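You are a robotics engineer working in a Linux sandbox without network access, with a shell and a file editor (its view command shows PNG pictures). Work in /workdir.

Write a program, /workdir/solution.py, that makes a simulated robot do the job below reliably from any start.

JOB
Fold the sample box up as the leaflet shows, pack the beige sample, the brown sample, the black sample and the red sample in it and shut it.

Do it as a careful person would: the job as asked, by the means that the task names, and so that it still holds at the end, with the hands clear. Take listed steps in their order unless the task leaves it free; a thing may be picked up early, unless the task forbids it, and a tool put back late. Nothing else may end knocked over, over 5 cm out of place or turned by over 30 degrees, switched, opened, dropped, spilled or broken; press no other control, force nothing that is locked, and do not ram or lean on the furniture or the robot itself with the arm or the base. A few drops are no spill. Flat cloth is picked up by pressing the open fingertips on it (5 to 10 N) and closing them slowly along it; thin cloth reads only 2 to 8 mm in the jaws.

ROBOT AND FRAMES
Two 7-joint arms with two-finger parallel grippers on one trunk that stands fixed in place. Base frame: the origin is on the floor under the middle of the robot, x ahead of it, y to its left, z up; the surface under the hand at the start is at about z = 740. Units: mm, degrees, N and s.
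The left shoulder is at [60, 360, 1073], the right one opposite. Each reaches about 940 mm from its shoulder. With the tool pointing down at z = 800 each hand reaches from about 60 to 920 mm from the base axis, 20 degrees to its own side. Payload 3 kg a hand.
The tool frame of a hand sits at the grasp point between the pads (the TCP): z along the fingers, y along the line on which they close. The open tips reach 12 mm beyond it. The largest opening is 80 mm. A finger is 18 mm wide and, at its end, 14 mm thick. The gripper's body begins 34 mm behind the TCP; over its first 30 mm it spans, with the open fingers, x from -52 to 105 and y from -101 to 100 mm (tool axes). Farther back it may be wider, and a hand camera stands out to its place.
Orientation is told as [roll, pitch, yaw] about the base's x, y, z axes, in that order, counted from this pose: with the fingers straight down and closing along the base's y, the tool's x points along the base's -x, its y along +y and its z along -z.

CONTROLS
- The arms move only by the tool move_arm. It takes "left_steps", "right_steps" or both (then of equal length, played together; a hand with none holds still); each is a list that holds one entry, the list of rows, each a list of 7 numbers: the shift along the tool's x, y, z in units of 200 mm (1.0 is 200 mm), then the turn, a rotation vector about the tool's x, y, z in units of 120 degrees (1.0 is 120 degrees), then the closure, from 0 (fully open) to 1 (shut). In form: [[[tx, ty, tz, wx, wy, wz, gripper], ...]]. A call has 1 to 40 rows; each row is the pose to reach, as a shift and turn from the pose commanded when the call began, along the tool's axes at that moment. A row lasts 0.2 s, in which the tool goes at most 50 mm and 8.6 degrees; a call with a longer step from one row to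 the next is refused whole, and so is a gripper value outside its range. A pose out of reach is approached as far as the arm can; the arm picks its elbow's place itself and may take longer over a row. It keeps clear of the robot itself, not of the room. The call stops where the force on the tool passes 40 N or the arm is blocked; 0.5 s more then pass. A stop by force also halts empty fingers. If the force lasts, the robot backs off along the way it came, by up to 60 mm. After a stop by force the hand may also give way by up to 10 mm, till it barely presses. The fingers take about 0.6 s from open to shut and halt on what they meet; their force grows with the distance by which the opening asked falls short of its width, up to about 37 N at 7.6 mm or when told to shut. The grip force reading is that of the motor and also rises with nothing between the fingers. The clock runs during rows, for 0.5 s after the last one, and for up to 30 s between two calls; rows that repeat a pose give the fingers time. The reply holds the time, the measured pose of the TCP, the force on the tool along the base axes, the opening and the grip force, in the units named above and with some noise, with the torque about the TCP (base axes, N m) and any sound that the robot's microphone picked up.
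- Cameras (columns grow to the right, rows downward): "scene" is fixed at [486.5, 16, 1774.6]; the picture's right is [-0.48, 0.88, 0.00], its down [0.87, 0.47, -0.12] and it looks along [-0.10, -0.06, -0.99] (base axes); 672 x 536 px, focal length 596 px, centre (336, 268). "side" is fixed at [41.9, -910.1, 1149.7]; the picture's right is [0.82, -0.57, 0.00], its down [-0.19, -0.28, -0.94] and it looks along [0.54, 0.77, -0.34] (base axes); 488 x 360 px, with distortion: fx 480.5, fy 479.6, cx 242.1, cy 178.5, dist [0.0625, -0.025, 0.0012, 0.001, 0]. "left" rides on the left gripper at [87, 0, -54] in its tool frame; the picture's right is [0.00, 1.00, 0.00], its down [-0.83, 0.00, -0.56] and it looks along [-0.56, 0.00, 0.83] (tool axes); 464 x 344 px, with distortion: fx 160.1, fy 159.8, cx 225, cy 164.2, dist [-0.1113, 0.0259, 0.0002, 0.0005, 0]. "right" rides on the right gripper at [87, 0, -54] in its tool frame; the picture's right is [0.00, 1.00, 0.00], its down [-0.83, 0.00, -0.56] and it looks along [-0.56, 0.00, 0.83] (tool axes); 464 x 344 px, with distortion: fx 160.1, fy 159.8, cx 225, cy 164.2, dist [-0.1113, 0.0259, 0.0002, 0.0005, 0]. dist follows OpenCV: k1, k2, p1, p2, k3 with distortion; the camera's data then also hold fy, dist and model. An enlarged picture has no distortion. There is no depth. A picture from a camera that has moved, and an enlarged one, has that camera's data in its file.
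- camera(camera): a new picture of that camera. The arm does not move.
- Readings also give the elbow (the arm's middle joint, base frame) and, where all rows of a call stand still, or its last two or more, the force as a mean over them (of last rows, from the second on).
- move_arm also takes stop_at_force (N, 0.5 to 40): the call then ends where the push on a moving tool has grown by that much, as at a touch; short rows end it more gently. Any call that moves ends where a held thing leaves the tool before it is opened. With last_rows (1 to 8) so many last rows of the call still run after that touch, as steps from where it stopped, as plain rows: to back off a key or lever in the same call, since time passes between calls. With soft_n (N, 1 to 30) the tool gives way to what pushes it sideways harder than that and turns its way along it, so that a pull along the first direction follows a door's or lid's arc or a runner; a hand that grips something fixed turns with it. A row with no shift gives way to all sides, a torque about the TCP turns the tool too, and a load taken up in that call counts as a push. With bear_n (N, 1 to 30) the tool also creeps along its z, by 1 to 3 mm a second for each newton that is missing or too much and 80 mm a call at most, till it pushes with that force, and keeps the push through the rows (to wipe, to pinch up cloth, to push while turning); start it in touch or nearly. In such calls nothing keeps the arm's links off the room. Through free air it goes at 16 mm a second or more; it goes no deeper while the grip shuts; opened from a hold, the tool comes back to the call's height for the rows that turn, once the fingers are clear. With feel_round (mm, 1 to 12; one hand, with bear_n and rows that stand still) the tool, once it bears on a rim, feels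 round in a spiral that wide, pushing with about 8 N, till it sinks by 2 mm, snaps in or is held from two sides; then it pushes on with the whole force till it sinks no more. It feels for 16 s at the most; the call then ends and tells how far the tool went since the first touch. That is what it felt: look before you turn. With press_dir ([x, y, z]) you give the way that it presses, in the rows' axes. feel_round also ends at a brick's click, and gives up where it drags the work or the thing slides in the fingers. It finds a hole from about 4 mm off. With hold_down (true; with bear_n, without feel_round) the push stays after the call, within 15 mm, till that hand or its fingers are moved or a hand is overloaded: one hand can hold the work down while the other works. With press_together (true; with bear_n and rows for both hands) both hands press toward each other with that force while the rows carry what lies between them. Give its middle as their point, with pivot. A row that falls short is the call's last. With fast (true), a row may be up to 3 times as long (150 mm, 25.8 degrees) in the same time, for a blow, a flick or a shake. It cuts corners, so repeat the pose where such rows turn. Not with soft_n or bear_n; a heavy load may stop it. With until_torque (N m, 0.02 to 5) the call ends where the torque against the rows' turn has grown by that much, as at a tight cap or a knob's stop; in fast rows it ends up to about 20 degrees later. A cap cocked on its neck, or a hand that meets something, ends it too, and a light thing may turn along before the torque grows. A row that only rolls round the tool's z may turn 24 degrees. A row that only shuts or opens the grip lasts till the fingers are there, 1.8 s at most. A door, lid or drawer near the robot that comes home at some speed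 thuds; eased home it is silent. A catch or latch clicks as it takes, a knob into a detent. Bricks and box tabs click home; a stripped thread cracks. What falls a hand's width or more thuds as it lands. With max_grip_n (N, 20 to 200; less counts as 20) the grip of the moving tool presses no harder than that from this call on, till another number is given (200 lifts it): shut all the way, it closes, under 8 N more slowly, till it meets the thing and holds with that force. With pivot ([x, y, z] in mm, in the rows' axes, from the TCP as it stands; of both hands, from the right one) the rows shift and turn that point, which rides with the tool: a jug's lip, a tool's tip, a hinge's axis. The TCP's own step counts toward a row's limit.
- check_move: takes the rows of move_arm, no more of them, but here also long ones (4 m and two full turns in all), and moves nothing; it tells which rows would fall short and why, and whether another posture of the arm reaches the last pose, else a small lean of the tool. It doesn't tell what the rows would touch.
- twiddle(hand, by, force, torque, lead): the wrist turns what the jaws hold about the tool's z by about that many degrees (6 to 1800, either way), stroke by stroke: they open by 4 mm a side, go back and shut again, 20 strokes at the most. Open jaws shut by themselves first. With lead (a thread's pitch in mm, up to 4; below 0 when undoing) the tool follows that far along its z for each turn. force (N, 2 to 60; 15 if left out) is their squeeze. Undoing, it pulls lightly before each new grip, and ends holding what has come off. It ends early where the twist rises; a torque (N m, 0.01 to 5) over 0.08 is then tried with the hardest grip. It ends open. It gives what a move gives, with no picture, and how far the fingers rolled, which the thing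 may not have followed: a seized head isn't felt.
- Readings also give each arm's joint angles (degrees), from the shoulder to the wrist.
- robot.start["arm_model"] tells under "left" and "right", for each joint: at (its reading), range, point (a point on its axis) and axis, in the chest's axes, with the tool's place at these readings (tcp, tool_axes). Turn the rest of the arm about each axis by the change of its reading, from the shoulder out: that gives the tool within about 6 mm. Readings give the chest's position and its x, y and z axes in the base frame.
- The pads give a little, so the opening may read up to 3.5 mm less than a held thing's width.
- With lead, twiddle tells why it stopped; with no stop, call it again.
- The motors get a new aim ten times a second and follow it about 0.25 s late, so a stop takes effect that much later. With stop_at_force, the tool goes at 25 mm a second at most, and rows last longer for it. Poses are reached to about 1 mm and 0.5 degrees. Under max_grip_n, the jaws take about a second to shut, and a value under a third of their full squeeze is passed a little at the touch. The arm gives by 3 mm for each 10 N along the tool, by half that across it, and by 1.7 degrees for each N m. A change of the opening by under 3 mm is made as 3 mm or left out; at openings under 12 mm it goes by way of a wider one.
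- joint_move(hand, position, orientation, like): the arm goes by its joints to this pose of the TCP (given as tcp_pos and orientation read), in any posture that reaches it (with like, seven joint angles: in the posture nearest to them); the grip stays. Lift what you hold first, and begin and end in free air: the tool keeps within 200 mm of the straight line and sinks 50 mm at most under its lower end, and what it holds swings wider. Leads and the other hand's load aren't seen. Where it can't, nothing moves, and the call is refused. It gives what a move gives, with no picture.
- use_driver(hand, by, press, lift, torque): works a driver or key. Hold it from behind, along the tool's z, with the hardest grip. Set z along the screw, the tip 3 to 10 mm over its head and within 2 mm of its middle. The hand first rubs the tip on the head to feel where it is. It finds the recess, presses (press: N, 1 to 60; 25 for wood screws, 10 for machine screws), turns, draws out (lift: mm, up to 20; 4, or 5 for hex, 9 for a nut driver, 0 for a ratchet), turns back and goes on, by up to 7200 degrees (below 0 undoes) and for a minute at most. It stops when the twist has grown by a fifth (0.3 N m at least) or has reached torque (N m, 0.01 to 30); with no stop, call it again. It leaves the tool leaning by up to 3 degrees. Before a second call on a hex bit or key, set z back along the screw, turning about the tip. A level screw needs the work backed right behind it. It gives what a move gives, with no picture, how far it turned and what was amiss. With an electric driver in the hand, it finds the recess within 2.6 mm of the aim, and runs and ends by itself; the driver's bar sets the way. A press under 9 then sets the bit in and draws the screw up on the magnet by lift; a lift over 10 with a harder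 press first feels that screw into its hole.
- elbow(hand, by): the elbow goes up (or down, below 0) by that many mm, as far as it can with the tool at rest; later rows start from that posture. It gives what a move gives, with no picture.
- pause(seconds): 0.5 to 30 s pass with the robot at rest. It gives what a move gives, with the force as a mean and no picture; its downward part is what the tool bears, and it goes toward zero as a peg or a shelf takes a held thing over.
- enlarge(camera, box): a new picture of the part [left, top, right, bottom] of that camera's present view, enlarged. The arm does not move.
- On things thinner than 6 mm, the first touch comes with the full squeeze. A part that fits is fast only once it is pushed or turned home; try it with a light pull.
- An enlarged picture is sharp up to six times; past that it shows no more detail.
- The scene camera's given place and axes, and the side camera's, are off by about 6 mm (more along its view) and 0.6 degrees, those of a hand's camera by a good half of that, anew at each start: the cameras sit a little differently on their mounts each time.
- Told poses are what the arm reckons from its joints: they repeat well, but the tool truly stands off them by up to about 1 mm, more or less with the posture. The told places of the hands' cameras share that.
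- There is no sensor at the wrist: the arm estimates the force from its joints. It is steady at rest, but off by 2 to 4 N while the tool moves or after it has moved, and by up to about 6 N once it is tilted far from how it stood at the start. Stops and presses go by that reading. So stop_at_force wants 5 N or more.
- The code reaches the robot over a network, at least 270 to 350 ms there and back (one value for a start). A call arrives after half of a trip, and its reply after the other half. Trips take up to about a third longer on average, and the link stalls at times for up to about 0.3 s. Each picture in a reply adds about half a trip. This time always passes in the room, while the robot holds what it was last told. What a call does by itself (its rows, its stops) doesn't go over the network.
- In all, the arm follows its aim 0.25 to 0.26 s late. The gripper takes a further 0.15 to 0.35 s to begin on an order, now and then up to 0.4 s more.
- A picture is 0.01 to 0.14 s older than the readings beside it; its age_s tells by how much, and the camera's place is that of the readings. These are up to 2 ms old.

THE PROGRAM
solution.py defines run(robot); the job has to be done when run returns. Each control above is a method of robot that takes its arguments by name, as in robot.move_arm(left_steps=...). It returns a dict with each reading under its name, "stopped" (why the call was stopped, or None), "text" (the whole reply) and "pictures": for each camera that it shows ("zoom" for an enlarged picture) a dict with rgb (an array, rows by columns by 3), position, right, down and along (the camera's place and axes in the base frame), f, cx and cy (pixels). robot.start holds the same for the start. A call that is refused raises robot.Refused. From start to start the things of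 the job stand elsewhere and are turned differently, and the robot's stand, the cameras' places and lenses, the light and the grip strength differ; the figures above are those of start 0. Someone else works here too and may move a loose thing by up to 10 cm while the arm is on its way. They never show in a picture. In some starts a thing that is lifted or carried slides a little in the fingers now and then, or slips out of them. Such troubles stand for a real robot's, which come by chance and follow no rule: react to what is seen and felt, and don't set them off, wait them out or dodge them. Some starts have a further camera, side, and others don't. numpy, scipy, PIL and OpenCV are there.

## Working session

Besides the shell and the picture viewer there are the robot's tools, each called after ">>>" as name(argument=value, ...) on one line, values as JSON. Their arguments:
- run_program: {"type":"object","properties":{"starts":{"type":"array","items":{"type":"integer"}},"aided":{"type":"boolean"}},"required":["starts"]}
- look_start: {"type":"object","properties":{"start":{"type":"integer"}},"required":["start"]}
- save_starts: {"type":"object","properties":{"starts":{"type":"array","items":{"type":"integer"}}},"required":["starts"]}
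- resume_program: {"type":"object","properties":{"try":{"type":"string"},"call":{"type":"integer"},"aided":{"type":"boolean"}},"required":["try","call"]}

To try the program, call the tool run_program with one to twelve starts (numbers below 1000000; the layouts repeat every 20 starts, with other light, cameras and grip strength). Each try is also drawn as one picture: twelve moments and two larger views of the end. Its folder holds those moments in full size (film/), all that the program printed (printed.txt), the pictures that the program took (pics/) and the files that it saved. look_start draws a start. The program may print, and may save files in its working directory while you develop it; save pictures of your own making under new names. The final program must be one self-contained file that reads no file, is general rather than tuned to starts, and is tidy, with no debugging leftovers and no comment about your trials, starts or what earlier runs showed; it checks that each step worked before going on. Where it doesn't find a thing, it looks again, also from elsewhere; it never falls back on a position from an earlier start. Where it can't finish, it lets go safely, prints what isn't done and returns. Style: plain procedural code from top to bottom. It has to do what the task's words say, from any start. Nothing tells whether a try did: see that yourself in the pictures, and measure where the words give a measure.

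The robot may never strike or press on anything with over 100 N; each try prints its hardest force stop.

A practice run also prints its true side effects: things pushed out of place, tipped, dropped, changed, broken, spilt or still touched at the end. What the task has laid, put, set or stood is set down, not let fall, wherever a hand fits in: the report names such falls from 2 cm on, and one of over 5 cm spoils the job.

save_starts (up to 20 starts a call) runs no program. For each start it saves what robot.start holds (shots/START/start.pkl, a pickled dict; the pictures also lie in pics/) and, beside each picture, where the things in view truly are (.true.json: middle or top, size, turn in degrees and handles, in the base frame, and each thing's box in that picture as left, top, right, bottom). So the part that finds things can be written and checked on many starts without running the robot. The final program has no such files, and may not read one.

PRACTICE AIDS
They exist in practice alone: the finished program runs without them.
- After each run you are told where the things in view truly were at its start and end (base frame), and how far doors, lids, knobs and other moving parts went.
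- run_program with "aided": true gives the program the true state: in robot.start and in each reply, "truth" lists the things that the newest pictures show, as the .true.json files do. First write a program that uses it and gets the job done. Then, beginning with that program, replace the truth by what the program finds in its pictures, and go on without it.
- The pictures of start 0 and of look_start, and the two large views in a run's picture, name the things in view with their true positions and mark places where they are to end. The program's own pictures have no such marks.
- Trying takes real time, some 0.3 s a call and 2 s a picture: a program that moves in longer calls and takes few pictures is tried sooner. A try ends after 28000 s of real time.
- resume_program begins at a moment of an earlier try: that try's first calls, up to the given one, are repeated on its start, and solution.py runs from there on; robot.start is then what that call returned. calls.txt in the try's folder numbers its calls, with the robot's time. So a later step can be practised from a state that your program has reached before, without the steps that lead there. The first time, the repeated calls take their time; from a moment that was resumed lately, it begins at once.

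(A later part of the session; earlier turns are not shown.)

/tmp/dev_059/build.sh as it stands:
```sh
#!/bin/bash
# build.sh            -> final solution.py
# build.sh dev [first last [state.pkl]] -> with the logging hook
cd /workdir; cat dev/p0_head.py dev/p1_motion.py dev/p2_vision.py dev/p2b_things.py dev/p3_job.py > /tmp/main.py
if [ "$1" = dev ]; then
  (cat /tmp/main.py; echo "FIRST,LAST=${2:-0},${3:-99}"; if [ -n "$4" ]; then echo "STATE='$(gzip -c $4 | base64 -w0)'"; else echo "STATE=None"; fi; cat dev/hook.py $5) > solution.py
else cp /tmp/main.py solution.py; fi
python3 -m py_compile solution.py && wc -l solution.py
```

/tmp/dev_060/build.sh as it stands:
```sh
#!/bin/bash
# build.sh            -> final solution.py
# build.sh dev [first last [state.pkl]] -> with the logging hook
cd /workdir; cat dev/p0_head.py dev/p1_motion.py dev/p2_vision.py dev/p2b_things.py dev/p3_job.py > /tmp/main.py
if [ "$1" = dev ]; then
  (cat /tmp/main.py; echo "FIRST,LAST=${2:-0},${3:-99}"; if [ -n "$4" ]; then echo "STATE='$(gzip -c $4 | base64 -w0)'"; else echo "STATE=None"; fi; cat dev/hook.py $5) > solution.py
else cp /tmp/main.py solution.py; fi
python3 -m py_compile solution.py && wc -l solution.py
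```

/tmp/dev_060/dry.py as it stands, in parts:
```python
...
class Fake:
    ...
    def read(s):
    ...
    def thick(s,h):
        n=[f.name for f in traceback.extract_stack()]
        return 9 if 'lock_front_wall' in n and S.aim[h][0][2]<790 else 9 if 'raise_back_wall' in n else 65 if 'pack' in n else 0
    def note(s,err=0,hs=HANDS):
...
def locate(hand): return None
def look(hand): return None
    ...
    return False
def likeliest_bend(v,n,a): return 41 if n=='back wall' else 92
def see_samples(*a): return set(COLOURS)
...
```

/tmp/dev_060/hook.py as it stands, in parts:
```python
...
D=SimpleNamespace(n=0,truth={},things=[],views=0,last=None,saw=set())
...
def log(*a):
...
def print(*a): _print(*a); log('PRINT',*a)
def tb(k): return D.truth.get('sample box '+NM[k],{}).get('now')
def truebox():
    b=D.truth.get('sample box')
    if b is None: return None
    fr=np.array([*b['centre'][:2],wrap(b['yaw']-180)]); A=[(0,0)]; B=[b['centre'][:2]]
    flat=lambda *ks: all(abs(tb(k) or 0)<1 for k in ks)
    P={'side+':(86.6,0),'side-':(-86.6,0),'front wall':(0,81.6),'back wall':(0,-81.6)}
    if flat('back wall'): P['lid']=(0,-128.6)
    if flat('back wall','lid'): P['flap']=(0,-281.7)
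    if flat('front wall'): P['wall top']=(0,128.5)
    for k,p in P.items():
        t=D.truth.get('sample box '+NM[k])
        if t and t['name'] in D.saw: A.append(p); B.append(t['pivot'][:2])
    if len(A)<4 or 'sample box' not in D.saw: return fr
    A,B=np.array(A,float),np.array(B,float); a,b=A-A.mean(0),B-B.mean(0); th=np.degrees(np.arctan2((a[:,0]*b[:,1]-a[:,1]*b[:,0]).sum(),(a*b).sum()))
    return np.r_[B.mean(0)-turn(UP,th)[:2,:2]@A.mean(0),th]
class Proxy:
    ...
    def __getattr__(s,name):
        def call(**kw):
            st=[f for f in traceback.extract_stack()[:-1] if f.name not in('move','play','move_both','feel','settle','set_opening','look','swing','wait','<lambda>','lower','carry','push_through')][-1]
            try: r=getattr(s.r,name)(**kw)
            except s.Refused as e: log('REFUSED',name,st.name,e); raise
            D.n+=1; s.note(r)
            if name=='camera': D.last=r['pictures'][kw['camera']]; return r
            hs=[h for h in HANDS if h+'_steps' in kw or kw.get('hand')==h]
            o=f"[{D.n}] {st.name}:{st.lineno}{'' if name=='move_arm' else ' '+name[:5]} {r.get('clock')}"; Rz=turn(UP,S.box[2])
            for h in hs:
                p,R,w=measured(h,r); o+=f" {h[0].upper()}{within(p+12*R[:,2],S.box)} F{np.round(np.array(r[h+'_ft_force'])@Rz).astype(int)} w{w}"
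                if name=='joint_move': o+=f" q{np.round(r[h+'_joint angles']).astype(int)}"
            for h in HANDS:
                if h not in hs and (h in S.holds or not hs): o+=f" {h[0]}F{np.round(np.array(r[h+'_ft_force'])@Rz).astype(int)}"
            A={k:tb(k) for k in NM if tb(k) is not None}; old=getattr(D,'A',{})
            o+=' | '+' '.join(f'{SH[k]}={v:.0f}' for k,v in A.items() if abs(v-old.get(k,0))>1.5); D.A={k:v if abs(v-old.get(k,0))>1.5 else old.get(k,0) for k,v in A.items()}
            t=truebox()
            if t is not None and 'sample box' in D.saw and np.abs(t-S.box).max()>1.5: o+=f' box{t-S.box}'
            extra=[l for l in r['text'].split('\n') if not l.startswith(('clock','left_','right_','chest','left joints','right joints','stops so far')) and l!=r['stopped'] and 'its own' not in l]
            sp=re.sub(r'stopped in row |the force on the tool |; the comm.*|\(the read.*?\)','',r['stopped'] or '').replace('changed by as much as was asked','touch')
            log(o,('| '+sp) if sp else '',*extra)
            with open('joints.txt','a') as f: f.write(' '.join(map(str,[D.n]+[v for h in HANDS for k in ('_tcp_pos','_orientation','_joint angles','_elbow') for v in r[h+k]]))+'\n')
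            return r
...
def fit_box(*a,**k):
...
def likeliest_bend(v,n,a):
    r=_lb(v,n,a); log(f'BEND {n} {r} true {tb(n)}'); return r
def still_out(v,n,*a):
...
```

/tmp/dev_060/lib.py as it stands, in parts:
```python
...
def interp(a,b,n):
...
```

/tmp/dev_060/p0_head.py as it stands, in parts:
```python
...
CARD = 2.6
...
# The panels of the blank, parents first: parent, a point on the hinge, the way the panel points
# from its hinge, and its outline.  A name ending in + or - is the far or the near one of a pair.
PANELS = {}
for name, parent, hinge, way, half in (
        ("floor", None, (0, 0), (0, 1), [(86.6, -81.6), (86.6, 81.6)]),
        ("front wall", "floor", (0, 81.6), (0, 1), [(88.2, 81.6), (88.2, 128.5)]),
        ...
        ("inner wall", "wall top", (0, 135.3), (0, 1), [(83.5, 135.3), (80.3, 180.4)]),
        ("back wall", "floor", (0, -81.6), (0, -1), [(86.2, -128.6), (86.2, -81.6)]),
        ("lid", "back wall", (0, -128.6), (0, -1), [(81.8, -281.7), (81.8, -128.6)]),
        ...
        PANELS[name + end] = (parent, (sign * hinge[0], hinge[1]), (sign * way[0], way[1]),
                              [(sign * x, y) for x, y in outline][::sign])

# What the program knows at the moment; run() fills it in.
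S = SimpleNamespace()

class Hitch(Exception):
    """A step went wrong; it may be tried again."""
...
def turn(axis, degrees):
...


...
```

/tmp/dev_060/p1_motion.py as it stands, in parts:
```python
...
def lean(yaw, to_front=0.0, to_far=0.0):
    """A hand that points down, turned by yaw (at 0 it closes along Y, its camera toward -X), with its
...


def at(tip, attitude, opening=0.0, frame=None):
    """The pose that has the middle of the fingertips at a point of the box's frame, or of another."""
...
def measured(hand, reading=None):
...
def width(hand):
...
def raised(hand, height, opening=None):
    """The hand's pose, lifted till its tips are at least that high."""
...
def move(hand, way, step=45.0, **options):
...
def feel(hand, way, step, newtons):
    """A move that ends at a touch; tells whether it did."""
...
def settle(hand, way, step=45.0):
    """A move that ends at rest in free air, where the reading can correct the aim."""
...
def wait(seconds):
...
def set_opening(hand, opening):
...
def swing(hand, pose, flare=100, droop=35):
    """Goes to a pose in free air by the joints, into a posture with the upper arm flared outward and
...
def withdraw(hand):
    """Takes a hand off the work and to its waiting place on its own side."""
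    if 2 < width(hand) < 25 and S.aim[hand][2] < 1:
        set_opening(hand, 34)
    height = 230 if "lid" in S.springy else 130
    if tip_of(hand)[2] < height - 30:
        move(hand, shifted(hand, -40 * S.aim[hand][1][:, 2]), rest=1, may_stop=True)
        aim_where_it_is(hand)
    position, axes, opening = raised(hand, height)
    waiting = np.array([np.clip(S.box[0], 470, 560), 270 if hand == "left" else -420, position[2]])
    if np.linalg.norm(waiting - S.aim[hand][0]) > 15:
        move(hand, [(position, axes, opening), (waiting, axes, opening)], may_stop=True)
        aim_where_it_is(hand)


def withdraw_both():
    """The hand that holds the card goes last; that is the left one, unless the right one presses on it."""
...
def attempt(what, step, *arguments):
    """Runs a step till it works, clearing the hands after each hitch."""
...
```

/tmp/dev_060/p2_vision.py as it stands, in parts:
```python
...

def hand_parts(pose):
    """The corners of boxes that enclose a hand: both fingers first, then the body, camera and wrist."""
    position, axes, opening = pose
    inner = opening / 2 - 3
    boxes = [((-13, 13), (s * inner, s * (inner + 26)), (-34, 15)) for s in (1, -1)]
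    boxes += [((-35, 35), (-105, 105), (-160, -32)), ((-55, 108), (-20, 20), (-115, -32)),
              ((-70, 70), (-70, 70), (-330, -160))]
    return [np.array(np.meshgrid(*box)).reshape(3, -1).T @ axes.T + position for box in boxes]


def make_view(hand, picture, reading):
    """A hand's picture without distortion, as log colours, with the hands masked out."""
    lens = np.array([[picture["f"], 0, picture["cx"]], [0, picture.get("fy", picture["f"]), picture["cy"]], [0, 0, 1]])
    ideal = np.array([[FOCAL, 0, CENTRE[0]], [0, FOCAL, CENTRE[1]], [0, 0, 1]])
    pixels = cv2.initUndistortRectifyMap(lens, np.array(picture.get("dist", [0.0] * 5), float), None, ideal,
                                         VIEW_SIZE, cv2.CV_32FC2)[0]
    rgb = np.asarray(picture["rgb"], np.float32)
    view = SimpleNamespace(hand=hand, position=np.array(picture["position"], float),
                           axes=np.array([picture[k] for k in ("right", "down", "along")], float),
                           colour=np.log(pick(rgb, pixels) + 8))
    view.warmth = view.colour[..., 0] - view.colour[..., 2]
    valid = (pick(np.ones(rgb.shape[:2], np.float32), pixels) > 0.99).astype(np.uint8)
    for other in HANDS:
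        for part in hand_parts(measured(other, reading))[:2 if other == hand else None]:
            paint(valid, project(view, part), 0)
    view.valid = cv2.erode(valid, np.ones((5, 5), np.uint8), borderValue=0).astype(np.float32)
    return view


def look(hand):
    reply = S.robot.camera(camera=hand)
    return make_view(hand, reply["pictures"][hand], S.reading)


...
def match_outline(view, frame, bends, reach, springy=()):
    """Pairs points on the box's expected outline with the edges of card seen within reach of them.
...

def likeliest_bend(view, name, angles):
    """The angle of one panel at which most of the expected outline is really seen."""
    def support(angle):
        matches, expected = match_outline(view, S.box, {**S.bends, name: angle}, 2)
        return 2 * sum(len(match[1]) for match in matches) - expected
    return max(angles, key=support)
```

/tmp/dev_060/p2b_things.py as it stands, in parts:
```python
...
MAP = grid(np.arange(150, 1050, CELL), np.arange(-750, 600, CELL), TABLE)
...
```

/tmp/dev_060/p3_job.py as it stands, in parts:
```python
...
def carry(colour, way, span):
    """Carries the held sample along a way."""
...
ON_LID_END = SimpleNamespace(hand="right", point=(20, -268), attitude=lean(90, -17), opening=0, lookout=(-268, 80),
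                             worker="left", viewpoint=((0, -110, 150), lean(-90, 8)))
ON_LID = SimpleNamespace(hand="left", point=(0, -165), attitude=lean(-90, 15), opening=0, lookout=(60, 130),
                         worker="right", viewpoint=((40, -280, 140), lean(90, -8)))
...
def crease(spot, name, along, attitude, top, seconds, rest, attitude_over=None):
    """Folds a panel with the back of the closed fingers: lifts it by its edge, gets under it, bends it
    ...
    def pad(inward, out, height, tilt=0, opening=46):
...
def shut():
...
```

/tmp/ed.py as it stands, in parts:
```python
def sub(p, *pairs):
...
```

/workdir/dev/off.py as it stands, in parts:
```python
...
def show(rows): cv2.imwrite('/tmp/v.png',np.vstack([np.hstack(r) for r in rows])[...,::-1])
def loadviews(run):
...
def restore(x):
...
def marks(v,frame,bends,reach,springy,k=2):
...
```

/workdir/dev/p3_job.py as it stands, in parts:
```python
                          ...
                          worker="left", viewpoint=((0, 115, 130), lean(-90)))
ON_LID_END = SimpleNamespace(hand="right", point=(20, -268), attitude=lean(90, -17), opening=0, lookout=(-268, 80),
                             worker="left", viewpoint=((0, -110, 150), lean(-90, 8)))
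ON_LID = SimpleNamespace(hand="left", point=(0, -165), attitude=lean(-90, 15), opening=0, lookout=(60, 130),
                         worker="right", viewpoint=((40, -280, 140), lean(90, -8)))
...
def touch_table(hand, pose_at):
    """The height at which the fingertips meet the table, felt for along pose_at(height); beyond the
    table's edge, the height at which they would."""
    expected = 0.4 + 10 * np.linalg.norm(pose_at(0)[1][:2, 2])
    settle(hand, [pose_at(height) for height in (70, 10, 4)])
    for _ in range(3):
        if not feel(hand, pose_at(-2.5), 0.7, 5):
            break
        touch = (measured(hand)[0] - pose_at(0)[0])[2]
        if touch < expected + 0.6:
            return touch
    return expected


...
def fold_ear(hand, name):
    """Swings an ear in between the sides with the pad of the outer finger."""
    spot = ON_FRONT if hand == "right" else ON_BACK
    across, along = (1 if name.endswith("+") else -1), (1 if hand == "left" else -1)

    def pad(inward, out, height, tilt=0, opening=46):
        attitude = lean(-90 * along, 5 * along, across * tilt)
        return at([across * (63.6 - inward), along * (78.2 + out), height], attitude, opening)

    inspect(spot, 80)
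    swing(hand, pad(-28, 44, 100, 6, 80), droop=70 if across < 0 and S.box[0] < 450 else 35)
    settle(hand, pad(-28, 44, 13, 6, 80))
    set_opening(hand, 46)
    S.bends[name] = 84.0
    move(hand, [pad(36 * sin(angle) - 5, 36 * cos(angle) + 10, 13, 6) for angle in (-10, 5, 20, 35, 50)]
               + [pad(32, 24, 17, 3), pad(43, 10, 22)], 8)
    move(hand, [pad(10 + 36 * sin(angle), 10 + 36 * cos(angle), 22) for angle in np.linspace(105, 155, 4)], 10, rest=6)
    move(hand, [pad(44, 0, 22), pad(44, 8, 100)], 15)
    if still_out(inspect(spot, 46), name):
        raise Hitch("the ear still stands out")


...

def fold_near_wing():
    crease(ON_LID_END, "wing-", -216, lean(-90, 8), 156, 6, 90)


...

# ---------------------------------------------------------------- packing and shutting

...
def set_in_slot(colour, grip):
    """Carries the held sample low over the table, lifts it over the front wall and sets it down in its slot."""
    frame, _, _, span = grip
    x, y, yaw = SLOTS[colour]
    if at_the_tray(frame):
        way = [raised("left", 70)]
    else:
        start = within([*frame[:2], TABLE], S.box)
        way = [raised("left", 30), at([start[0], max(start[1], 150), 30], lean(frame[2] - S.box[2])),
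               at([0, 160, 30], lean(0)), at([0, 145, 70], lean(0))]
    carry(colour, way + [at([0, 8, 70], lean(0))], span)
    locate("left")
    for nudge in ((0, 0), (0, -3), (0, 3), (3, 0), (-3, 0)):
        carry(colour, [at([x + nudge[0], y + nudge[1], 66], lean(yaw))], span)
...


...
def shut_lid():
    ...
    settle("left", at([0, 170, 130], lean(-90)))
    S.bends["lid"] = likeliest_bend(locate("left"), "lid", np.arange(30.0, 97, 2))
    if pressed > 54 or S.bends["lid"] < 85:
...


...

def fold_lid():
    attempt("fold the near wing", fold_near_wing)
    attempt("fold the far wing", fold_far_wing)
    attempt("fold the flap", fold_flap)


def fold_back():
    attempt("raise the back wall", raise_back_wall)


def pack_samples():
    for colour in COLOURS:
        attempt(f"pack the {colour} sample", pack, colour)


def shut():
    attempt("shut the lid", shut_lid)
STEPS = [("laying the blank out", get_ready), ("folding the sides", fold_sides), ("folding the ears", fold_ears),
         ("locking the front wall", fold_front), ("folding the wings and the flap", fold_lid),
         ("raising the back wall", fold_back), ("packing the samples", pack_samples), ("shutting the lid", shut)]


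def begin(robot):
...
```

```bash
cd /workdir; cat > /tmp/e.py <<'E'
exec(open('/tmp/ed.py').read())
sub('p0_head.py',
'''# from its hinge, and its outline.  A name ending in + or - is the far or the near one of a pair.''',
'''# from its hinge, and its outline.  A name ending in + or - is the far or the near one of a pair.
# The floor and the back wall both count their bend from the table, so that either can lie on it.''',
'''("floor", None, (0, 0), (0, 1)''','''("floor", None, (0, -81.6), (0, 1)''',
'''("back wall", "floor", (0, -81.6)''','''("back wall", None, (0, -81.6)''',
'''                              [(sign * x, y) for x, y in outline][::sign])
''','''                              [(sign * x, y) for x, y in outline][::sign])
LID_PANELS = {"back wall", "lid", "flap", "wing+", "wing-"}
SLANT = 36.0    # the bend that the back wall's crease keeps by itself
''')
sub('p1_motion.py','''    height = 230 if "lid" in S.springy else 130''','''    height = 230 if S.bends["floor"] or S.bends["back wall"] else 130''')
sub('p2_vision.py',
'''    """The corners of boxes that enclose a hand: both fingers first, then the body, camera and wrist."""
    position, axes, opening = pose
    inner = opening / 2 - 3
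    boxes = [((-13, 13), (s * inner, s * (inner + 26)), (-34, 15)) for s in (1, -1)]
''','''    """The corners of boxes that enclose a hand: both fingers and what they hold first, then the body, camera
    and wrist."""
    position, axes, opening = pose
    inner = opening / 2 - 3
    boxes = [((-13, 13), (s * inner, s * (inner + 26)), (-34, 15)) for s in (1, -1)]
    boxes += [((-28, 28), (-inner, inner), (-8, 22))] * holding
''',
'def hand_parts(pose):','def hand_parts(pose, holding):',
'def make_view(hand, picture, reading):','def make_view(hand, picture, reading, holding=False):',
'''hand_parts(measured(other, reading))[:2 if other == hand else None]:''','''hand_parts(measured(other, reading), holding and other == hand)[:-3 if other == hand else None]:''',
'''reply["pictures"][hand], S.reading)''','''reply["pictures"][hand], S.reading, width(hand) > S.aim[hand][2] + 30)''',
'''def likeliest_bend(view, name, angles):
    """The angle of one panel at which most of the expected outline is really seen."""
    def support(angle):
        matches, expected = match_outline(view, S.box, {**S.bends, name: angle}, 2)
        return 2 * sum(len(match[1]) for match in matches) - expected
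    return max(angles, key=support)
''','''def likeliest_bend(view, names, angles):
    """Which of these panels is bent, and by which of these angles: the choice with which most of the expected
    outline is really seen."""
    def support(bends):
        matches, expected = match_outline(view, S.box, {**S.bends, **bends}, 2)
        return 2 * sum(len(match[1]) for match in matches) - expected
    return max(({**dict.fromkeys(names, 0.0), name: angle} for name in names for angle in angles), key=support)
''')
s=open('/workdir/dev/p3_job.py').read()
a=s.index('def fold_near_wing'); b=s.index('# ---------------------------------------------------------------- packing and shutting')
s=s[:a]+'''def astride_front(tilt, opening=0, above=0):
    """The right hand across the front wall, with the tray tipped back by tilt."""
    to_far = np.interp(S.box[0], (400, 600), (18, 0))
    hinge = np.array([0, -81.6, CARD / 2])
    tip = [10, 78.3, 9 + 0.35 * to_far + above]
    return at(hinge + turn([1, 0, 0], tilt) @ (tip - hinge), lean(0, -tilt, to_far), opening)


def see_how_it_rests():
    """Looks whether the box rests on its floor or on its lid, and how steeply the other part stands up."""
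    withdraw_both()
    swing("left", at([0, 40, 230], lean(-90), 80))
    view = look("left")
    S.bends.update(likeliest_bend(view, ("floor", "back wall"), np.arange(0.0, 61, 2)))
    S.springy = set(PANELS) - LID_PANELS if S.bends["floor"] else LID_PANELS | {"back ear+", "back ear-"}
    locate("left")


def grip_front_wall():
    tilt = S.bends["floor"]
    withdraw_both()
    swing("right", astride_front(tilt, 40, 160), flare=0)
    if not tilt:
        locate("right")
    settle("right", [astride_front(tilt, 40, 60), astride_front(tilt, 40)], 25)
    set_opening("right", 0)
    if not 6 < width("right") < 12.5:
        raise Hitch("the front wall is not between the fingers")


def tip_tray(to):
    """Turns the tray, held by its front wall, about the back wall's hinge."""
    tilts = np.linspace(S.bends["floor"], to, int(abs(to - S.bends["floor"]) / 6) + 2)
    arc = [astride_front(tilt) for tilt in tilts]
    move("right", arc[1:], 20, rest=1, may_stop=True)
    S.bends["floor"] = tilts[np.argmin([np.linalg.norm(pose[0] - S.aim["right"][0]) for pose in arc])]


def let_tray_go():
    set_opening("right", 40)
    move("right", astride_front(S.bends["floor"], 40, 60))
    move("right", raised("right", 280))
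    swing("right", at([40, -380, 280], lean(90), 0))
    see_how_it_rests()


def raise_back_wall():
    """Tips the tray on its back, so that the table bends the back wall up square to the floor.  The crease then
    keeps the tray up at a slant, while the lid lies flat."""
    grip_front_wall()
    tip_tray(90)
    wait(6)
    tip_tray(SLANT + 3)
    let_tray_go()
    if S.bends["floor"] < 24:
        raise Hitch("the tray has sunk back")


def fold_near_wing():
    crease(ON_LID_END, "wing-", -220, lean(-90, 7), 156, 6, 90)


def fold_far_wing():
    crease(ON_LID, "wing+", -243, lean(90, -10), 156, 6, 90)


def fold_flap():
    """The flap is folded less far, so that it will spring against the inner wall and keep the lid shut."""
    crease(ON_LID, "flap", 50, lean(180, 0, 5), 134, 4, 76, lean(180, -10, 5))


def set_tray_down():
    """Sets the tray back on its floor; the lid rises with it."""
    see_how_it_rests()
    if S.bends["floor"]:
        grip_front_wall()
        tip_tray(6)
        feel("right", astride_front(0), 4, 8)
        S.bends.update({"floor": 0.0, "back wall": SLANT})
        let_tray_go()
    if S.bends["back wall"] < 18:
        raise Hitch("the lid does not stand up")


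'''+s[b:]
open('/workdir/dev/p3_job.py','w').write(s)
sub('p3_job.py',
'''point=(20, -268), attitude=lean(90, -17), opening=0, lookout=(-268, 80),
                             worker="left", viewpoint=((0, -110, 150), lean(-90, 8)))''',
'''point=(20, -270), attitude=lean(90, -19), opening=0, lookout=(-268, 80),
                             worker="left", viewpoint=((0, -130, 200), lean(-90, 8)))''',
'''point=(0, -165), attitude=lean(-90, 15), opening=0, lookout=(60, 130),''',
'''point=(0, -171), attitude=lean(-90, 13), opening=0, lookout=(-110, 200),''',
'''    swing(hand, pad(-28, 44, 100, 6, 80), droop=70 if across < 0 and S.box[0] < 450 else 35)
    settle(hand, pad(-28, 44, 13, 6, 80))
    set_opening(hand, 46)
''','''    swing(hand, pad(-28, 44, 100, 6, 80), droop=70 if across < 0 and S.box[0] < 450 else 35)
    settle(hand, [pad(-37, 44, 55, 3, 80), pad(-37, 44, 13, 3, 80)], 25)
    move(hand, pad(-28, 44, 13, 6), rest=2)
''',
'''    carry(colour, way + [at([0, 8, 70], lean(0))], span)
    locate("left")
''','''    for _ in range(3):
        before = S.box
        carry(colour, way + [at([0, 40, 70], lean(-90))], span)
        locate("left")
        way = []
        if np.linalg.norm(S.box - before) < 4:
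            break
''',
'''    S.bends["lid"] = likeliest_bend(locate("left"), "lid", np.arange(30.0, 97, 2))''',
'''    S.bends.update(likeliest_bend(locate("left"), ["lid"], np.arange(30.0, 97, 2)))''',
'''def fold_lid():
    attempt("fold the near wing", fold_near_wing)
    attempt("fold the far wing", fold_far_wing)
    attempt("fold the flap", fold_flap)


def fold_back():
    attempt("raise the back wall", raise_back_wall)
''','''def fold_back():
    attempt("raise the back wall", raise_back_wall)


def fold_lid():
    attempt("fold the near wing", fold_near_wing)
    attempt("fold the far wing", fold_far_wing)
    attempt("fold the flap", fold_flap)
    attempt("set the tray down", set_tray_down)
''',
'''("folding the wings and the flap", fold_lid),
         ("raising the back wall", fold_back), ("packing the samples", pack_samples), ("shutting the lid", shut)]''',
'''("raising the back wall", fold_back),
         ("folding the wings and the flap", fold_lid), ("packing the samples", pack_samples),
         ("shutting the lid", shut)]''')
sub('hook.py',
'''    if flat('back wall'): P['lid']=(0,-128.6)
    if flat('back wall','lid'): P['flap']=(0,-281.7)
''','''    up=b['centre'][2]>746
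    if up: A,B,P=[],[],{'back wall':(0,-81.6)}
    if flat('back wall') or up: P['lid']=(0,-128.6)
    if flat('back wall','lid') or up: P['flap']=(0,-281.7)
''',"if flat('front wall'): P","if flat('front wall') and not up: P",
"    if len(A)<4 or 'sample box' not in D.saw: return fr","    if up and len(A)<2: return None\n    if not up and (len(A)<4 or 'sample box' not in D.saw): return fr",
"log(f'BEND {n} {r} true {tb(n)}')","log(f'BEND {r} true {tb(n[-1])} z',D.truth['sample box']['centre'][2])",
"            t=truebox()\n","            t=truebox()\n            if 'sample box' in D.saw and D.truth['sample box']['centre'][2]>743: o+=' tilt=%.0f'%np.degrees(np.arcsin(min(1,(D.truth['sample box']['centre'][2]-741.3)/81.6)))\n")
sub('dry.py',"def likeliest_bend(v,n,a): return 41 if n=='back wall' else 92","def likeliest_bend(v,n,a): return {'lid':92} if len(n)==1 else {'floor':36,'back wall':0} if S.bends['floor'] else {'floor':0,'back wall':36}",
"9 if 'raise_back_wall' in n else","9 if 'grip_front_wall' in n else")
E
python3 /tmp/e.py; dev/build.sh dev; (for x in 370 450 520 645; do python3 dev/dry.py $x > /tmp/dry$x.txt 2>&1 & done; wait; cat /tmp/dry370.txt /tmp/dry450.txt /tmp/dry520.txt /tmp/dry645.txt | grep -v "Lhand-Rhand4" | cut -c1-170)
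```

```text
1551 solution.py
370 ('grip_front_wall', 1196) gap=3 Lhand-Rhand2
370 ('grip_front_wall', 1199) gap=-5 Lhand-Rhand3
640.1000000000025
638.1000000000021
637.1000000000018
639.4000000000023
```

```bash
cd /workdir; sed -i 's/270 if hand == "left" else -420/320 if hand == "left" else -420/' dev/p1_motion.py; dev/build.sh dev; python3 dev/dry.py 365 | grep -v "Lhand-Rhand4"| cut -c1-170
```

```text
1551 solution.py
643.000000000003
```

>>> run_program(starts=[45,51,59,46], aided=true)

```text
start 45: the program crashed; ended at 2 s after 2 calls; force stops 0; side effects: none; picture: runs/061_start45/film.png
truly, at the start (base frame, mm): sample box middle [388.0, -197.0, 741.0], turned 174.0 degrees; sample middle [542.0, 206.0, 749.0], turned 38.0 degrees; sample box inside top [388.0, -199.0, 743.0], turned 174.0 degrees; sample middle [336.0, 262.0, 749.0], turned 175.0 degrees; sample middle [448.0, 137.0, 749.0], turned 74.0 degrees; sample middle [356.0, 118.0, 749.0], turned -160.0 degrees; leaflet middle [706.0, -83.0, 873.0], turned -83.0 degrees; sample box left side middle [498.0, -209.0, 741.0], turned to 0.0 degrees (shut 90.0, open 0.0); sample box left front ear middle [509.0, -102.0, 741.0], turned to -0.0 degrees (shut 90.0, open 0.0); sample box left back ear middle [486.0, -313.0, 741.0], turned to 0.0 degrees (shut 90.0, open 0.0); sample box front wall middle [400.0, -92.0, 741.0], turned to -0.0 degrees (shut 90.0, open 0.0); sample box wall top middle [403.0, -66.0, 741.0], turned to -0.0 degrees (shut 90.0, open 0.0); sample box inner wall middle [406.0, -39.0, 741.0], turned to 0.0 degrees (shut 90.0, open 0.0); sample box back wall middle [377.0, -302.0, 741.0], turned to -0.0 degrees (shut 90.0, open 0.0); sample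 box left lid wing middle [465.0, -415.0, 741.0], turned to 0.0 degrees (shut 90.0, open 0.0); sample box right side middle [279.0, -185.0, 741.0], turned to 0.0 degrees (shut 90.0, open 0.0)
truly, at the end (base frame, mm): sample box middle [388.0, -197.0, 741.0], turned 174.0 degrees; sample middle [542.0, 206.0, 749.0], turned 38.0 degrees; sample box inside top [388.0, -199.0, 743.0], turned 174.0 degrees; sample middle [336.0, 262.0, 749.0], turned 175.0 degrees; sample middle [448.0, 137.0, 749.0], turned 74.0 degrees; sample middle [356.0, 118.0, 749.0], turned -160.0 degrees; leaflet middle [706.0, -83.0, 873.0], turned -83.0 degrees; sample box left side middle [498.0, -209.0, 741.0], turned to 0.0 degrees (shut 90.0, open 0.0); sample box left front ear middle [509.0, -102.0, 741.0], turned to -0.0 degrees (shut 90.0, open 0.0); sample box left back ear middle [486.0, -313.0, 741.0], turned to 0.0 degrees (shut 90.0, open 0.0); sample box front wall middle [400.0, -92.0, 741.0], turned to -0.0 degrees (shut 90.0, open 0.0); sample box wall top middle [403.0, -66.0, 741.0], turned to -0.0 degrees (shut 90.0, open 0.0); sample box back wall middle [377.0, -302.0, 741.0], turned to -0.0 degrees (shut 90.0, open 0.0); sample box left lid wing middle [465.0, -415.0, 741.0], turned to 0.0 degrees (shut 90.0, open 0.0); sample box inner wall middle [406.0, -39.0, 741.0], turned to 0.0 degrees (shut 90.0, open 0.0)
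truly, parts that move: sample box left side turns from 90 (shut) to 0 (open) degrees: 0 at the start, 0 to 0 on the way, 0 at the end; sample box left front ear turns from 90 (shut) to 0 (open) degrees: -0 at the start, -0 to -0 on the way, -0 at the end; sample box left back ear turns from 90 (shut) to 0 (open) degrees: 0 at the start, 0 to 0 on the way, 0 at the end; sample box front wall turns from 90 (shut) to 0 (open) degrees: -0 at the start, -0 to -0 on the way, -0 at the end; sample box wall top turns from 90 (shut) to 0 (open) degrees: -0 at the start, -0 to -0 on the way, -0 at the end; sample box inner wall turns from 90 (shut) to 0 (open) degrees: 0 at the start, 0 to 0 on the way, 0 at the end; sample box back wall turns from 90 (shut) to 0 (open) degrees: -0 at the start, -0 to -0 on the way, -0 at the end; sample box left lid wing turns from 90 (shut) to 0 (open) degrees: 0 at the start, 0 to 0 on the way, 0 at the end
Traceback (most recent call last):
  File "solution.py", line 1549, in run
    try: _run(Proxy(robot))
         ~~~~^^^^^^^^^^^^^^
  File "solution.py", line 1440, in run
    step()
    ~~~~^^
  File "solution.py", line 1538, in go
    if FIRST<=i<=LAST: step()
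                       ~~~~^^
  File "solution.py", line 1376, in get_ready
    views = attempt("find the blank", survey)
  File "solution.py", line 290, in attempt
    return step(*arguments)
  File "solution.py", line 700, in survey
    views += [look(hand) for hand in HANDS]
              ~~~~^^^^^^
  File "solution.py", line 1511, in look
    v=_look(hand)
  File "solution.py", line 361, in look
    return make_view(hand, reply["pictures"][hand], S.reading, width(hand) > S.aim[hand][2] + 30)
  File "solution.py", line 353, in make_view
    for part in hand_parts(measured(other, reading), holding and other == hand)[:-3 if other == hand else None]:
                ~~~~~~~~~~^^^^^^^^^^^^^^^^^^^^^^^^^^^^^^^^^^^^^^^^^^^^^^^^^^^^^
  File "solution.py", line 334, in hand_parts
    boxes += [((-28, 28), (-inner, inner), (-8, 22))] * holding
             ~~~~~~~~~~~~~~~~~~~~~~~~~~~~~~~~~~~~~~~~~^~~~~~~~~
TypeError: can't multiply sequence by non-int of type 'numpy.bool'

start 51: the program crashed; ended at 3 s after 2 calls; force stops 0; side effects: none; picture: runs/061_start51/film.png
truly, at the start (base frame, mm): sample box middle [454.0, -85.0, 741.0], turned -178.0 degrees; sample middle [551.0, 307.0, 749.0], turned 173.0 degrees; sample box inside top [454.0, -87.0, 743.0], turned -178.0 degrees; sample middle [514.0, 168.0, 749.0], turned -95.0 degrees; sample middle [594.0, 212.0, 749.0], turned -107.0 degrees; sample middle [687.0, 142.0, 749.0], turned -83.0 degrees; leaflet middle [809.0, -133.0, 873.0], turned -83.0 degrees; sample box left side middle [564.0, -82.0, 741.0], turned to 0.0 degrees (shut 90.0, open 0.0); sample box left back ear middle [567.0, -187.0, 741.0], turned to 0.0 degrees (shut 90.0, open 0.0); sample box left front ear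 middle [560.0, 25.0, 741.0], turned to -0.0 degrees (shut 90.0, open 0.0); sample box left lid wing middle [560.0, -290.0, 741.0], turned to 0.0 degrees (shut 90.0, open 0.0); sample box back wall middle [457.0, -190.0, 741.0], turned to -0.0 degrees (shut 90.0, open 0.0); sample box front wall middle [450.0, 20.0, 741.0], turned to -0.0 degrees (shut 90.0, open 0.0); sample box lid middle [460.0, -290.0, 741.0], turned to 0.0 degrees (shut 90.0, open 0.0); sample box wall top middle [450.0, 47.0, 741.0], turned to -0.0 degrees (shut 90.0, open 0.0); sample box inner wall middle [449.0, 73.0, 741.0], turned to 0.0 degrees (shut 90.0, open 0.0)
truly, at the end (base frame, mm): sample box middle [454.0, -85.0, 741.0], turned -178.0 degrees; sample middle [551.0, 307.0, 749.0], turned 173.0 degrees; sample box inside top [454.0, -87.0, 743.0], turned -178.0 degrees; sample middle [514.0, 168.0, 749.0], turned -95.0 degrees; sample middle [594.0, 212.0, 749.0], turned -107.0 degrees; sample middle [687.0, 142.0, 749.0], turned -83.0 degrees; leaflet middle [809.0, -133.0, 873.0], turned -83.0 degrees; sample box left back ear middle [567.0, -187.0, 741.0], turned to 0.0 degrees (shut 90.0, open 0.0); sample box left lid wing middle [560.0, -290.0, 741.0], turned to 0.0 degrees (shut 90.0, open 0.0); sample box left side middle [564.0, -82.0, 741.0], turned to 0.0 degrees (shut 90.0, open 0.0); sample box back wall middle [457.0, -190.0, 741.0], turned to -0.0 degrees (shut 90.0, open 0.0); sample box lid middle [460.0, -290.0, 741.0], turned to 0.0 degrees (shut 90.0, open 0.0); sample box left front ear middle [560.0, 25.0, 741.0], turned to -0.0 degrees (shut 90.0, open 0.0); sample box inner wall middle [449.0, 73.0, 741.0], turned to 0.0 degrees (shut 90.0, open 0.0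); sample box wall top middle [450.0, 47.0, 741.0], turned to -0.0 degrees (shut 90.0, open 0.0); sample box lid flap middle [463.0, -386.0, 741.0], turned to 0.0 degrees (shut 90.0, open 0.0)
truly, parts that move: sample box left side turns from 90 (shut) to 0 (open) degrees: 0 at the start, 0 to 0 on the way, 0 at the end; sample box left back ear turns from 90 (shut) to 0 (open) degrees: 0 at the start, 0 to 0 on the way, 0 at the end; sample box left front ear turns from 90 (shut) to 0 (open) degrees: -0 at the start, -0 to -0 on the way, -0 at the end; sample box left lid wing turns from 90 (shut) to 0 (open) degrees: 0 at the start, 0 to 0 on the way, 0 at the end; sample box back wall turns from 90 (shut) to 0 (open) degrees: -0 at the start, -0 to -0 on the way, -0 at the end; sample box front wall turns from 90 (shut) to 0 (open) degrees: -0 at the start, -0 to -0 on the way, -0 at the end; sample box lid turns from 90 (shut) to 0 (open) degrees: 0 at the start, 0 to 0 on the way, 0 at the end; sample box wall top turns from 90 (shut) to 0 (open) degrees: -0 at the start, -0 to -0 on the way, -0 at the end
Traceback (most recent call last):
  File "solution.py", line 1549, in run
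    try: _run(Proxy(robot))
         ~~~~^^^^^^^^^^^^^^
  File "solution.py", line 1440, in run
    step()
    ~~~~^^
  File "solution.py", line 1538, in go
    if FIRST<=i<=LAST: step()
                       ~~~~^^
  File "solution.py", line 1376, in get_ready
    views = attempt("find the blank", survey)
  File "solution.py", line 290, in attempt
    return step(*arguments)
  File "solution.py", line 700, in survey
    views += [look(hand) for hand in HANDS]
              ~~~~^^^^^^
  File "solution.py", line 1511, in look
    v=_look(hand)
  File "solution.py", line 361, in look
    return make_view(hand, reply["pictures"][hand], S.reading, width(hand) > S.aim[hand][2] + 30)
  File "solution.py", line 353, in make_view
    for part in hand_parts(measured(other, reading), holding and other == hand)[:-3 if other == hand else None]:
                ~~~~~~~~~~^^^^^^^^^^^^^^^^^^^^^^^^^^^^^^^^^^^^^^^^^^^^^^^^^^^^^
  File "solution.py", line 334, in hand_parts
    boxes += [((-28, 28), (-inner, inner), (-8, 22))] * holding
             ~~~~~~~~~~~~~~~~~~~~~~~~~~~~~~~~~~~~~~~~~^~~~~~~~~
TypeError: can't multiply sequence by non-int of type 'numpy.bool'

start 59: the program crashed; ended at 3 s after 2 calls; force stops 0; side effects: none; picture: runs/061_start59/film.png
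truly, at the start (base frame, mm): sample box middle [660.0, -255.0, 741.0], turned 173.0 degrees; sample middle [799.0, 25.0, 749.0], turned 10.0 degrees; sample box inside top [660.0, -257.0, 743.0], turned 173.0 degrees; sample middle [615.0, 87.0, 749.0], turned -107.0 degrees; sample middle [644.0, 246.0, 749.0], turned -47.0 degrees; sample middle [765.0, 253.0, 749.0], turned -84.0 degrees; sample box right side middle [551.0, -242.0, 741.0], turned to 0.0 degrees (shut 90.0, open 0.0); sample box right front ear middle [563.0, -135.0, 741.0], turned to -0.0 degrees (shut 90.0, open 0.0); sample box right back ear middle [539.0, -346.0, 741.0], turned to 0.0 degrees (shut 90.0, open 0.0); sample box front wall middle [672.0, -150.0, 741.0], turned to -0.0 degrees (shut 90.0, open 0.0); sample box wall top middle [675.0, -124.0, 741.0], turned to -0.0 degrees (shut 90.0, open 0.0); sample box inner wall middle [678.0, -97.0, 741.0], turned to 0.0 degrees (shut 90.0, open 0.0); sample box back wall middle [648.0, -359.0, 741.0], turned to -0.0 degrees (shut 90.0, open 0.0); sample box right lid wing middle [536.0, -450.0, 741.0], turned to 0.0 degrees (shut 90.0, open 0.0); sample box left side middle [769.0, -268.0, 741.0], turned to 0.0 degrees (shut 90.0, open 0.0); sample box left front ear middle [782.0, -161.0, 741.0], turned to -0.0 degrees (shut 90.0, open 0.0)
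truly, at the end (base frame, mm): sample box middle [660.0, -255.0, 741.0], turned 173.0 degrees; sample middle [799.0, 25.0, 749.0], turned 10.0 degrees; sample box inside top [660.0, -257.0, 743.0], turned 173.0 degrees; sample middle [615.0, 87.0, 749.0], turned -107.0 degrees; sample middle [644.0, 246.0, 749.0], turned -47.0 degrees; sample middle [765.0, 253.0, 749.0], turned -84.0 degrees; sample box front wall middle [672.0, -150.0, 741.0], turned to -0.0 degrees (shut 90.0, open 0.0); sample box right side middle [551.0, -242.0, 741.0], turned to 0.0 degrees (shut 90.0, open 0.0); sample box right front ear middle [563.0, -135.0, 741.0], turned to -0.0 degrees (shut 90.0, open 0.0); sample box wall top middle [675.0, -124.0, 741.0], turned to -0.0 degrees (shut 90.0, open 0.0); sample box inner wall middle [678.0, -97.0, 741.0], turned to 0.0 degrees (shut 90.0, open 0.0); sample box back wall middle [648.0, -359.0, 741.0], turned to -0.0 degrees (shut 90.0, open 0.0); sample box left side middle [769.0, -268.0, 741.0], turned to 0.0 degrees (shut 90.0, open 0.0); sample box left front ear middle [782.0, -161.0, 741.0], turned to -0.0 degrees (shut 90.0, open 0.0); sample box right back ear middle [539.0, -346.0, 741.0], turned to 0.0 degrees (shut 90.0, open 0.0); sample box left back ear middle [757.0, -372.0, 741.0], turned to 0.0 degrees (shut 90.0, open 0.0)
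truly, parts that move: sample box right side turns from 90 (shut) to 0 (open) degrees: 0 at the start, 0 to 0 on the way, 0 at the end; sample box right front ear turns from 90 (shut) to 0 (open) degrees: -0 at the start, -0 to -0 on the way, -0 at the end; sample box right back ear turns from 90 (shut) to 0 (open) degrees: 0 at the start, 0 to 0 on the way, 0 at the end; sample box front wall turns from 90 (shut) to 0 (open) degrees: -0 at the start, -0 to -0 on the way, -0 at the end; sample box wall top turns from 90 (shut) to 0 (open) degrees: -0 at the start, -0 to -0 on the way, -0 at the end; sample box inner wall turns from 90 (shut) to 0 (open) degrees: 0 at the start, 0 to 0 on the way, 0 at the end; sample box back wall turns from 90 (shut) to 0 (open) degrees: -0 at the start, -0 to -0 on the way, -0 at the end; sample box right lid wing turns from 90 (shut) to 0 (open) degrees: 0 at the start, 0 to 0 on the way, 0 at the end
Traceback (most recent call last):
  File "solution.py", line 1549, in run
    try: _run(Proxy(robot))
         ~~~~^^^^^^^^^^^^^^
  File "solution.py", line 1440, in run
    step()
    ~~~~^^
  File "solution.py", line 1538, in go
    if FIRST<=i<=LAST: step()
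                       ~~~~^^
  File "solution.py", line 1376, in get_ready
    views = attempt("find the blank", survey)
  File "solution.py", line 290, in attempt
    return step(*arguments)
  File "solution.py", line 700, in survey
    views += [look(hand) for hand in HANDS]
              ~~~~^^^^^^
  File "solution.py", line 1511, in look
    v=_look(hand)
  File "solution.py", line 361, in look
    return make_view(hand, reply["pictures"][hand], S.reading, width(hand) > S.aim[hand][2] + 30)
  File "solution.py", line 353, in make_view
    for part in hand_parts(measured(other, reading), holding and other == hand)[:-3 if other == hand else None]:
                ~~~~~~~~~~^^^^^^^^^^^^^^^^^^^^^^^^^^^^^^^^^^^^^^^^^^^^^^^^^^^^^
  File "solution.py", line 334, in hand_parts
    boxes += [((-28, 28), (-inner, inner), (-8, 22))] * holding
             ~~~~~~~~~~~~~~~~~~~~~~~~~~~~~~~~~~~~~~~~~^~~~~~~~~
TypeError: can't multiply sequence by non-int of type 'numpy.bool'

start 46: the program crashed; ended at 3 s after 2 calls; force stops 0; side effects: none; picture: runs/061_start46/film.png
truly, at the start (base frame, mm): sample box middle [465.0, -190.0, 741.0], turned 167.0 degrees; sample middle [649.0, 236.0, 749.0], turned 5.0 degrees; sample box inside top [465.0, -192.0, 743.0], turned 167.0 degrees; sample middle [547.0, 210.0, 749.0], turned 87.0 degrees; sample middle [480.0, 102.0, 749.0], turned -43.0 degrees; sample middle [355.0, 128.0, 749.0], turned 2.0 degrees; sample box back wall middle [442.0, -293.0, 741.0], turned to -0.0 degrees (shut 90.0, open 0.0); sample box left side middle [573.0, -215.0, 741.0], turned to 0.0 degrees (shut 90.0, open 0.0); sample box front wall middle [489.0, -88.0, 741.0], turned to -0.0 degrees (shut 90.0, open 0.0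); sample box left back ear middle [549.0, -317.0, 741.0], turned to 0.0 degrees (shut 90.0, open 0.0); sample box right side middle [358.0, -166.0, 741.0], turned to 0.0 degrees (shut 90.0, open 0.0); sample box wall top middle [495.0, -62.0, 741.0], turned to -0.0 degrees (shut 90.0, open 0.0); sample box left front ear middle [596.0, -110.0, 741.0], turned to -0.0 degrees (shut 90.0, open 0.0); sample box right back ear middle [335.0, -268.0, 741.0], turned to 0.0 degrees (shut 90.0, open 0.0); sample box inner wall middle [501.0, -36.0, 741.0], turned to 0.0 degrees (shut 90.0, open 0.0); sample box right front ear middle [382.0, -61.0, 741.0], turned to -0.0 degrees (shut 90.0, open 0.0)
truly, at the end (base frame, mm): sample box middle [465.0, -190.0, 741.0], turned 167.0 degrees; sample middle [649.0, 236.0, 749.0], turned 5.0 degrees; sample box inside top [465.0, -192.0, 743.0], turned 167.0 degrees; sample middle [547.0, 210.0, 749.0], turned 87.0 degrees; sample middle [480.0, 102.0, 749.0], turned -43.0 degrees; sample middle [355.0, 128.0, 749.0], turned 2.0 degrees; sample box left side middle [573.0, -215.0, 741.0], turned to 0.0 degrees (shut 90.0, open 0.0); leaflet middle [844.0, -107.0, 873.0], turned -83.0 degrees; sample box left front ear middle [596.0, -110.0, 741.0], turned to -0.0 degrees (shut 90.0, open 0.0); sample box left back ear middle [549.0, -317.0, 741.0], turned to 0.0 degrees (shut 90.0, open 0.0); sample box front wall middle [489.0, -88.0, 741.0], turned to -0.0 degrees (shut 90.0, open 0.0); sample box wall top middle [495.0, -62.0, 741.0], turned to -0.0 degrees (shut 90.0, open 0.0); sample box back wall middle [442.0, -293.0, 741.0], turned to -0.0 degrees (shut 90.0, open 0.0); sample box inner wall middle [501.0, -36.0, 741.0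], turned to 0.0 degrees (shut 90.0, open 0.0); sample box left lid wing middle [516.0, -416.0, 741.0], turned to 0.0 degrees (shut 90.0, open 0.0); sample box right side middle [358.0, -166.0, 741.0], turned to 0.0 degrees (shut 90.0, open 0.0)
truly, parts that move: sample box back wall turns from 90 (shut) to 0 (open) degrees: -0 at the start, -0 to -0 on the way, -0 at the end; sample box left side turns from 90 (shut) to 0 (open) degrees: 0 at the start, 0 to 0 on the way, 0 at the end; sample box front wall turns from 90 (shut) to 0 (open) degrees: -0 at the start, -0 to -0 on the way, -0 at the end; sample box left back ear turns from 90 (shut) to 0 (open) degrees: 0 at the start, 0 to 0 on the way, 0 at the end; sample box right side turns from 90 (shut) to 0 (open) degrees: 0 at the start, 0 to 0 on the way, 0 at the end; sample box wall top turns from 90 (shut) to 0 (open) degrees: -0 at the start, -0 to -0 on the way, -0 at the end; sample box left front ear turns from 90 (shut) to 0 (open) degrees: -0 at the start, -0 to -0 on the way, -0 at the end; sample box right back ear turns from 90 (shut) to 0 (open) degrees: 0 at the start, 0 to 0 on the way, 0 at the end
Traceback (most recent call last):
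  File "solution.py", line 1549, in run
    try: _run(Proxy(robot))
         ~~~~^^^^^^^^^^^^^^
  File "solution.py", line 1440, in run
    step()
    ~~~~^^
  File "solution.py", line 1538, in go
    if FIRST<=i<=LAST: step()
                       ~~~~^^
  File "solution.py", line 1376, in get_ready
    views = attempt("find the blank", survey)
  File "solution.py", line 290, in attempt
    return step(*arguments)
  File "solution.py", line 700, in survey
    views += [look(hand) for hand in HANDS]
              ~~~~^^^^^^
  File "solution.py", line 1511, in look
    v=_look(hand)
  File "solution.py", line 361, in look
    return make_view(hand, reply["pictures"][hand], S.reading, width(hand) > S.aim[hand][2] + 30)
  File "solution.py", line 353, in make_view
    for part in hand_parts(measured(other, reading), holding and other == hand)[:-3 if other == hand else None]:
                ~~~~~~~~~~^^^^^^^^^^^^^^^^^^^^^^^^^^^^^^^^^^^^^^^^^^^^^^^^^^^^^
  File "solution.py", line 334, in hand_parts
    boxes += [((-28, 28), (-inner, inner), (-8, 22))] * holding
             ~~~~~~~~~~~~~~~~~~~~~~~~~~~~~~~~~~~~~~~~~^~~~~~~~~
TypeError: can't multiply sequence by non-int of type 'numpy.bool'
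```

```bash
cd /workdir; cat > /tmp/e.py <<'E'
exec(open('/tmp/ed.py').read())
sub('p2_vision.py','''    boxes += [((-28, 28), (-inner, inner), (-8, 22))] * holding
''','''    if holding:
        boxes.append(((-28, 28), (-inner, inner), (-8, 22)))
''')
E
python3 /tmp/e.py; dev/build.sh dev; cat > dev/smoke.py <<'E'
# runs the built solution (hook included) against a fake robot that shows stored pictures
import sys,os,pickle,numpy as np
os.makedirs('/tmp/smoke',exist_ok=True); os.chdir('/tmp/smoke')
exec(open('/workdir/dev/off.py').read()); V=loadviews('059_start27')
x=[v for v in V if v.bends['back wall'] and v.hand=='left'][0]
G={'__name__':'m'}; exec(compile(open('/workdir/solution.py').read(),'solution','exec'),G); T=G['S']
class R:
    start=x.reading; Refused=KeyError
    def camera(s,camera): return {'pictures':{camera:x.picture}}
G.get('_begin',G['begin'])(R()); T.box=x.box; T.bends=dict(x.bends); T.springy=set(x.springy); T.camera_error=dict(x.error); T.tint=x.tint
if 'D' in G: G['D'].truth={t['name']:t for t in x.things}; G['D'].things=x.things; G['D'].saw=set(G['D'].truth); G['D'].last=x.picture
for w in (80.,0.):
    T.aim['left']=(*T.aim['left'][:2],np.float64(w)); v=G['look']('left'); print(v.valid.mean())
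G['locate']('left'); print(T.box,x.true)
print(G['likeliest_bend'](v,('floor','back wall'),np.arange(0.,61,2)),x.true_bends['back wall'])
E
python3 dev/smoke.py; python3 -m pyflakes /tmp/main.py 2>/dev/null
```

```text
1552 solution.pyTraceback (most recent call last):
  File "/workdir/dev/smoke.py", line 13, in <module>
    T.aim['left']=(*T.aim['left'][:2],np.float64(w)); v=G['look']('left'); print(v.valid.mean())
                                                        ~~~~~~~~~^^^^^^^^
  File "solution", line 1513, in look
IndexError: list index out of range
```

```bash
cd /workdir; sed -i "s/v=G\['look'\]('left')/v=(lambda:(lambda:G['look']('left'))())()/; s/^G\['locate'\]('left')/(lambda:G['locate']('left'))()/" dev/smoke.py; python3 dev/smoke.py
```

```text
0.8980138
0.8165103
[436.9 -21.6  -2.7] [437.3 -20.9  -2.6]
{'floor': np.float64(0.0), 'back wall': 0.0} 36.7
```

```bash
cd /workdir; cat > /tmp/a.py <<'E'
exec(open('/workdir/dev/off.py').read())
rows=[]
for run in ('059_start27','059_start31','059_start25'):
    V=loadviews(run); x=[v for v in V if v.bends['back wall'] and v.hand=='left'][0]; restore(x); S.to_edge=np.ones(MAP.shape[:2]); v=x.view
    S.box=fit_box([v],S.box).frame
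    def sup(b):
        m,e=match_outline(v,S.box,{**S.bends,'floor':0,'back wall':0,**b},2); return int(2*sum(len(a[1]) for a in m)-e)
    print([sup({'back wall':a}) for a in range(0,61,4)],[sup({'floor':a}) for a in range(0,61,6)])
    rows.append([marks(v,S.box,{**S.bends,'back wall':a},2,()) [::2,::2] for a in (0,28,36.5)])
show(rows)
E
python3 /tmp/a.py
```

```text
[46, 51, 78, 89, 111, 143, 167, 207, 202, 201, 187, 158, 153, 146, 148, 153] [46, -175, -216, -223, -229, -218, -193, -174, -164, -212, -105]
[35, 36, 66, 80, 95, 134, 164, 182, 186, 174, 146, 134, 129, 131, 129, 130] [35, -181, -221, -205, -230, -217, -192, -158, -207, -226, -112]
[49, 49, 80, 95, 119, 143, 178, 211, 208, 198, 195, 157, 151, 147, 149, 146] [49, -205, -226, -228, -221, -211, -192, -176, -142, -202, -128]
```

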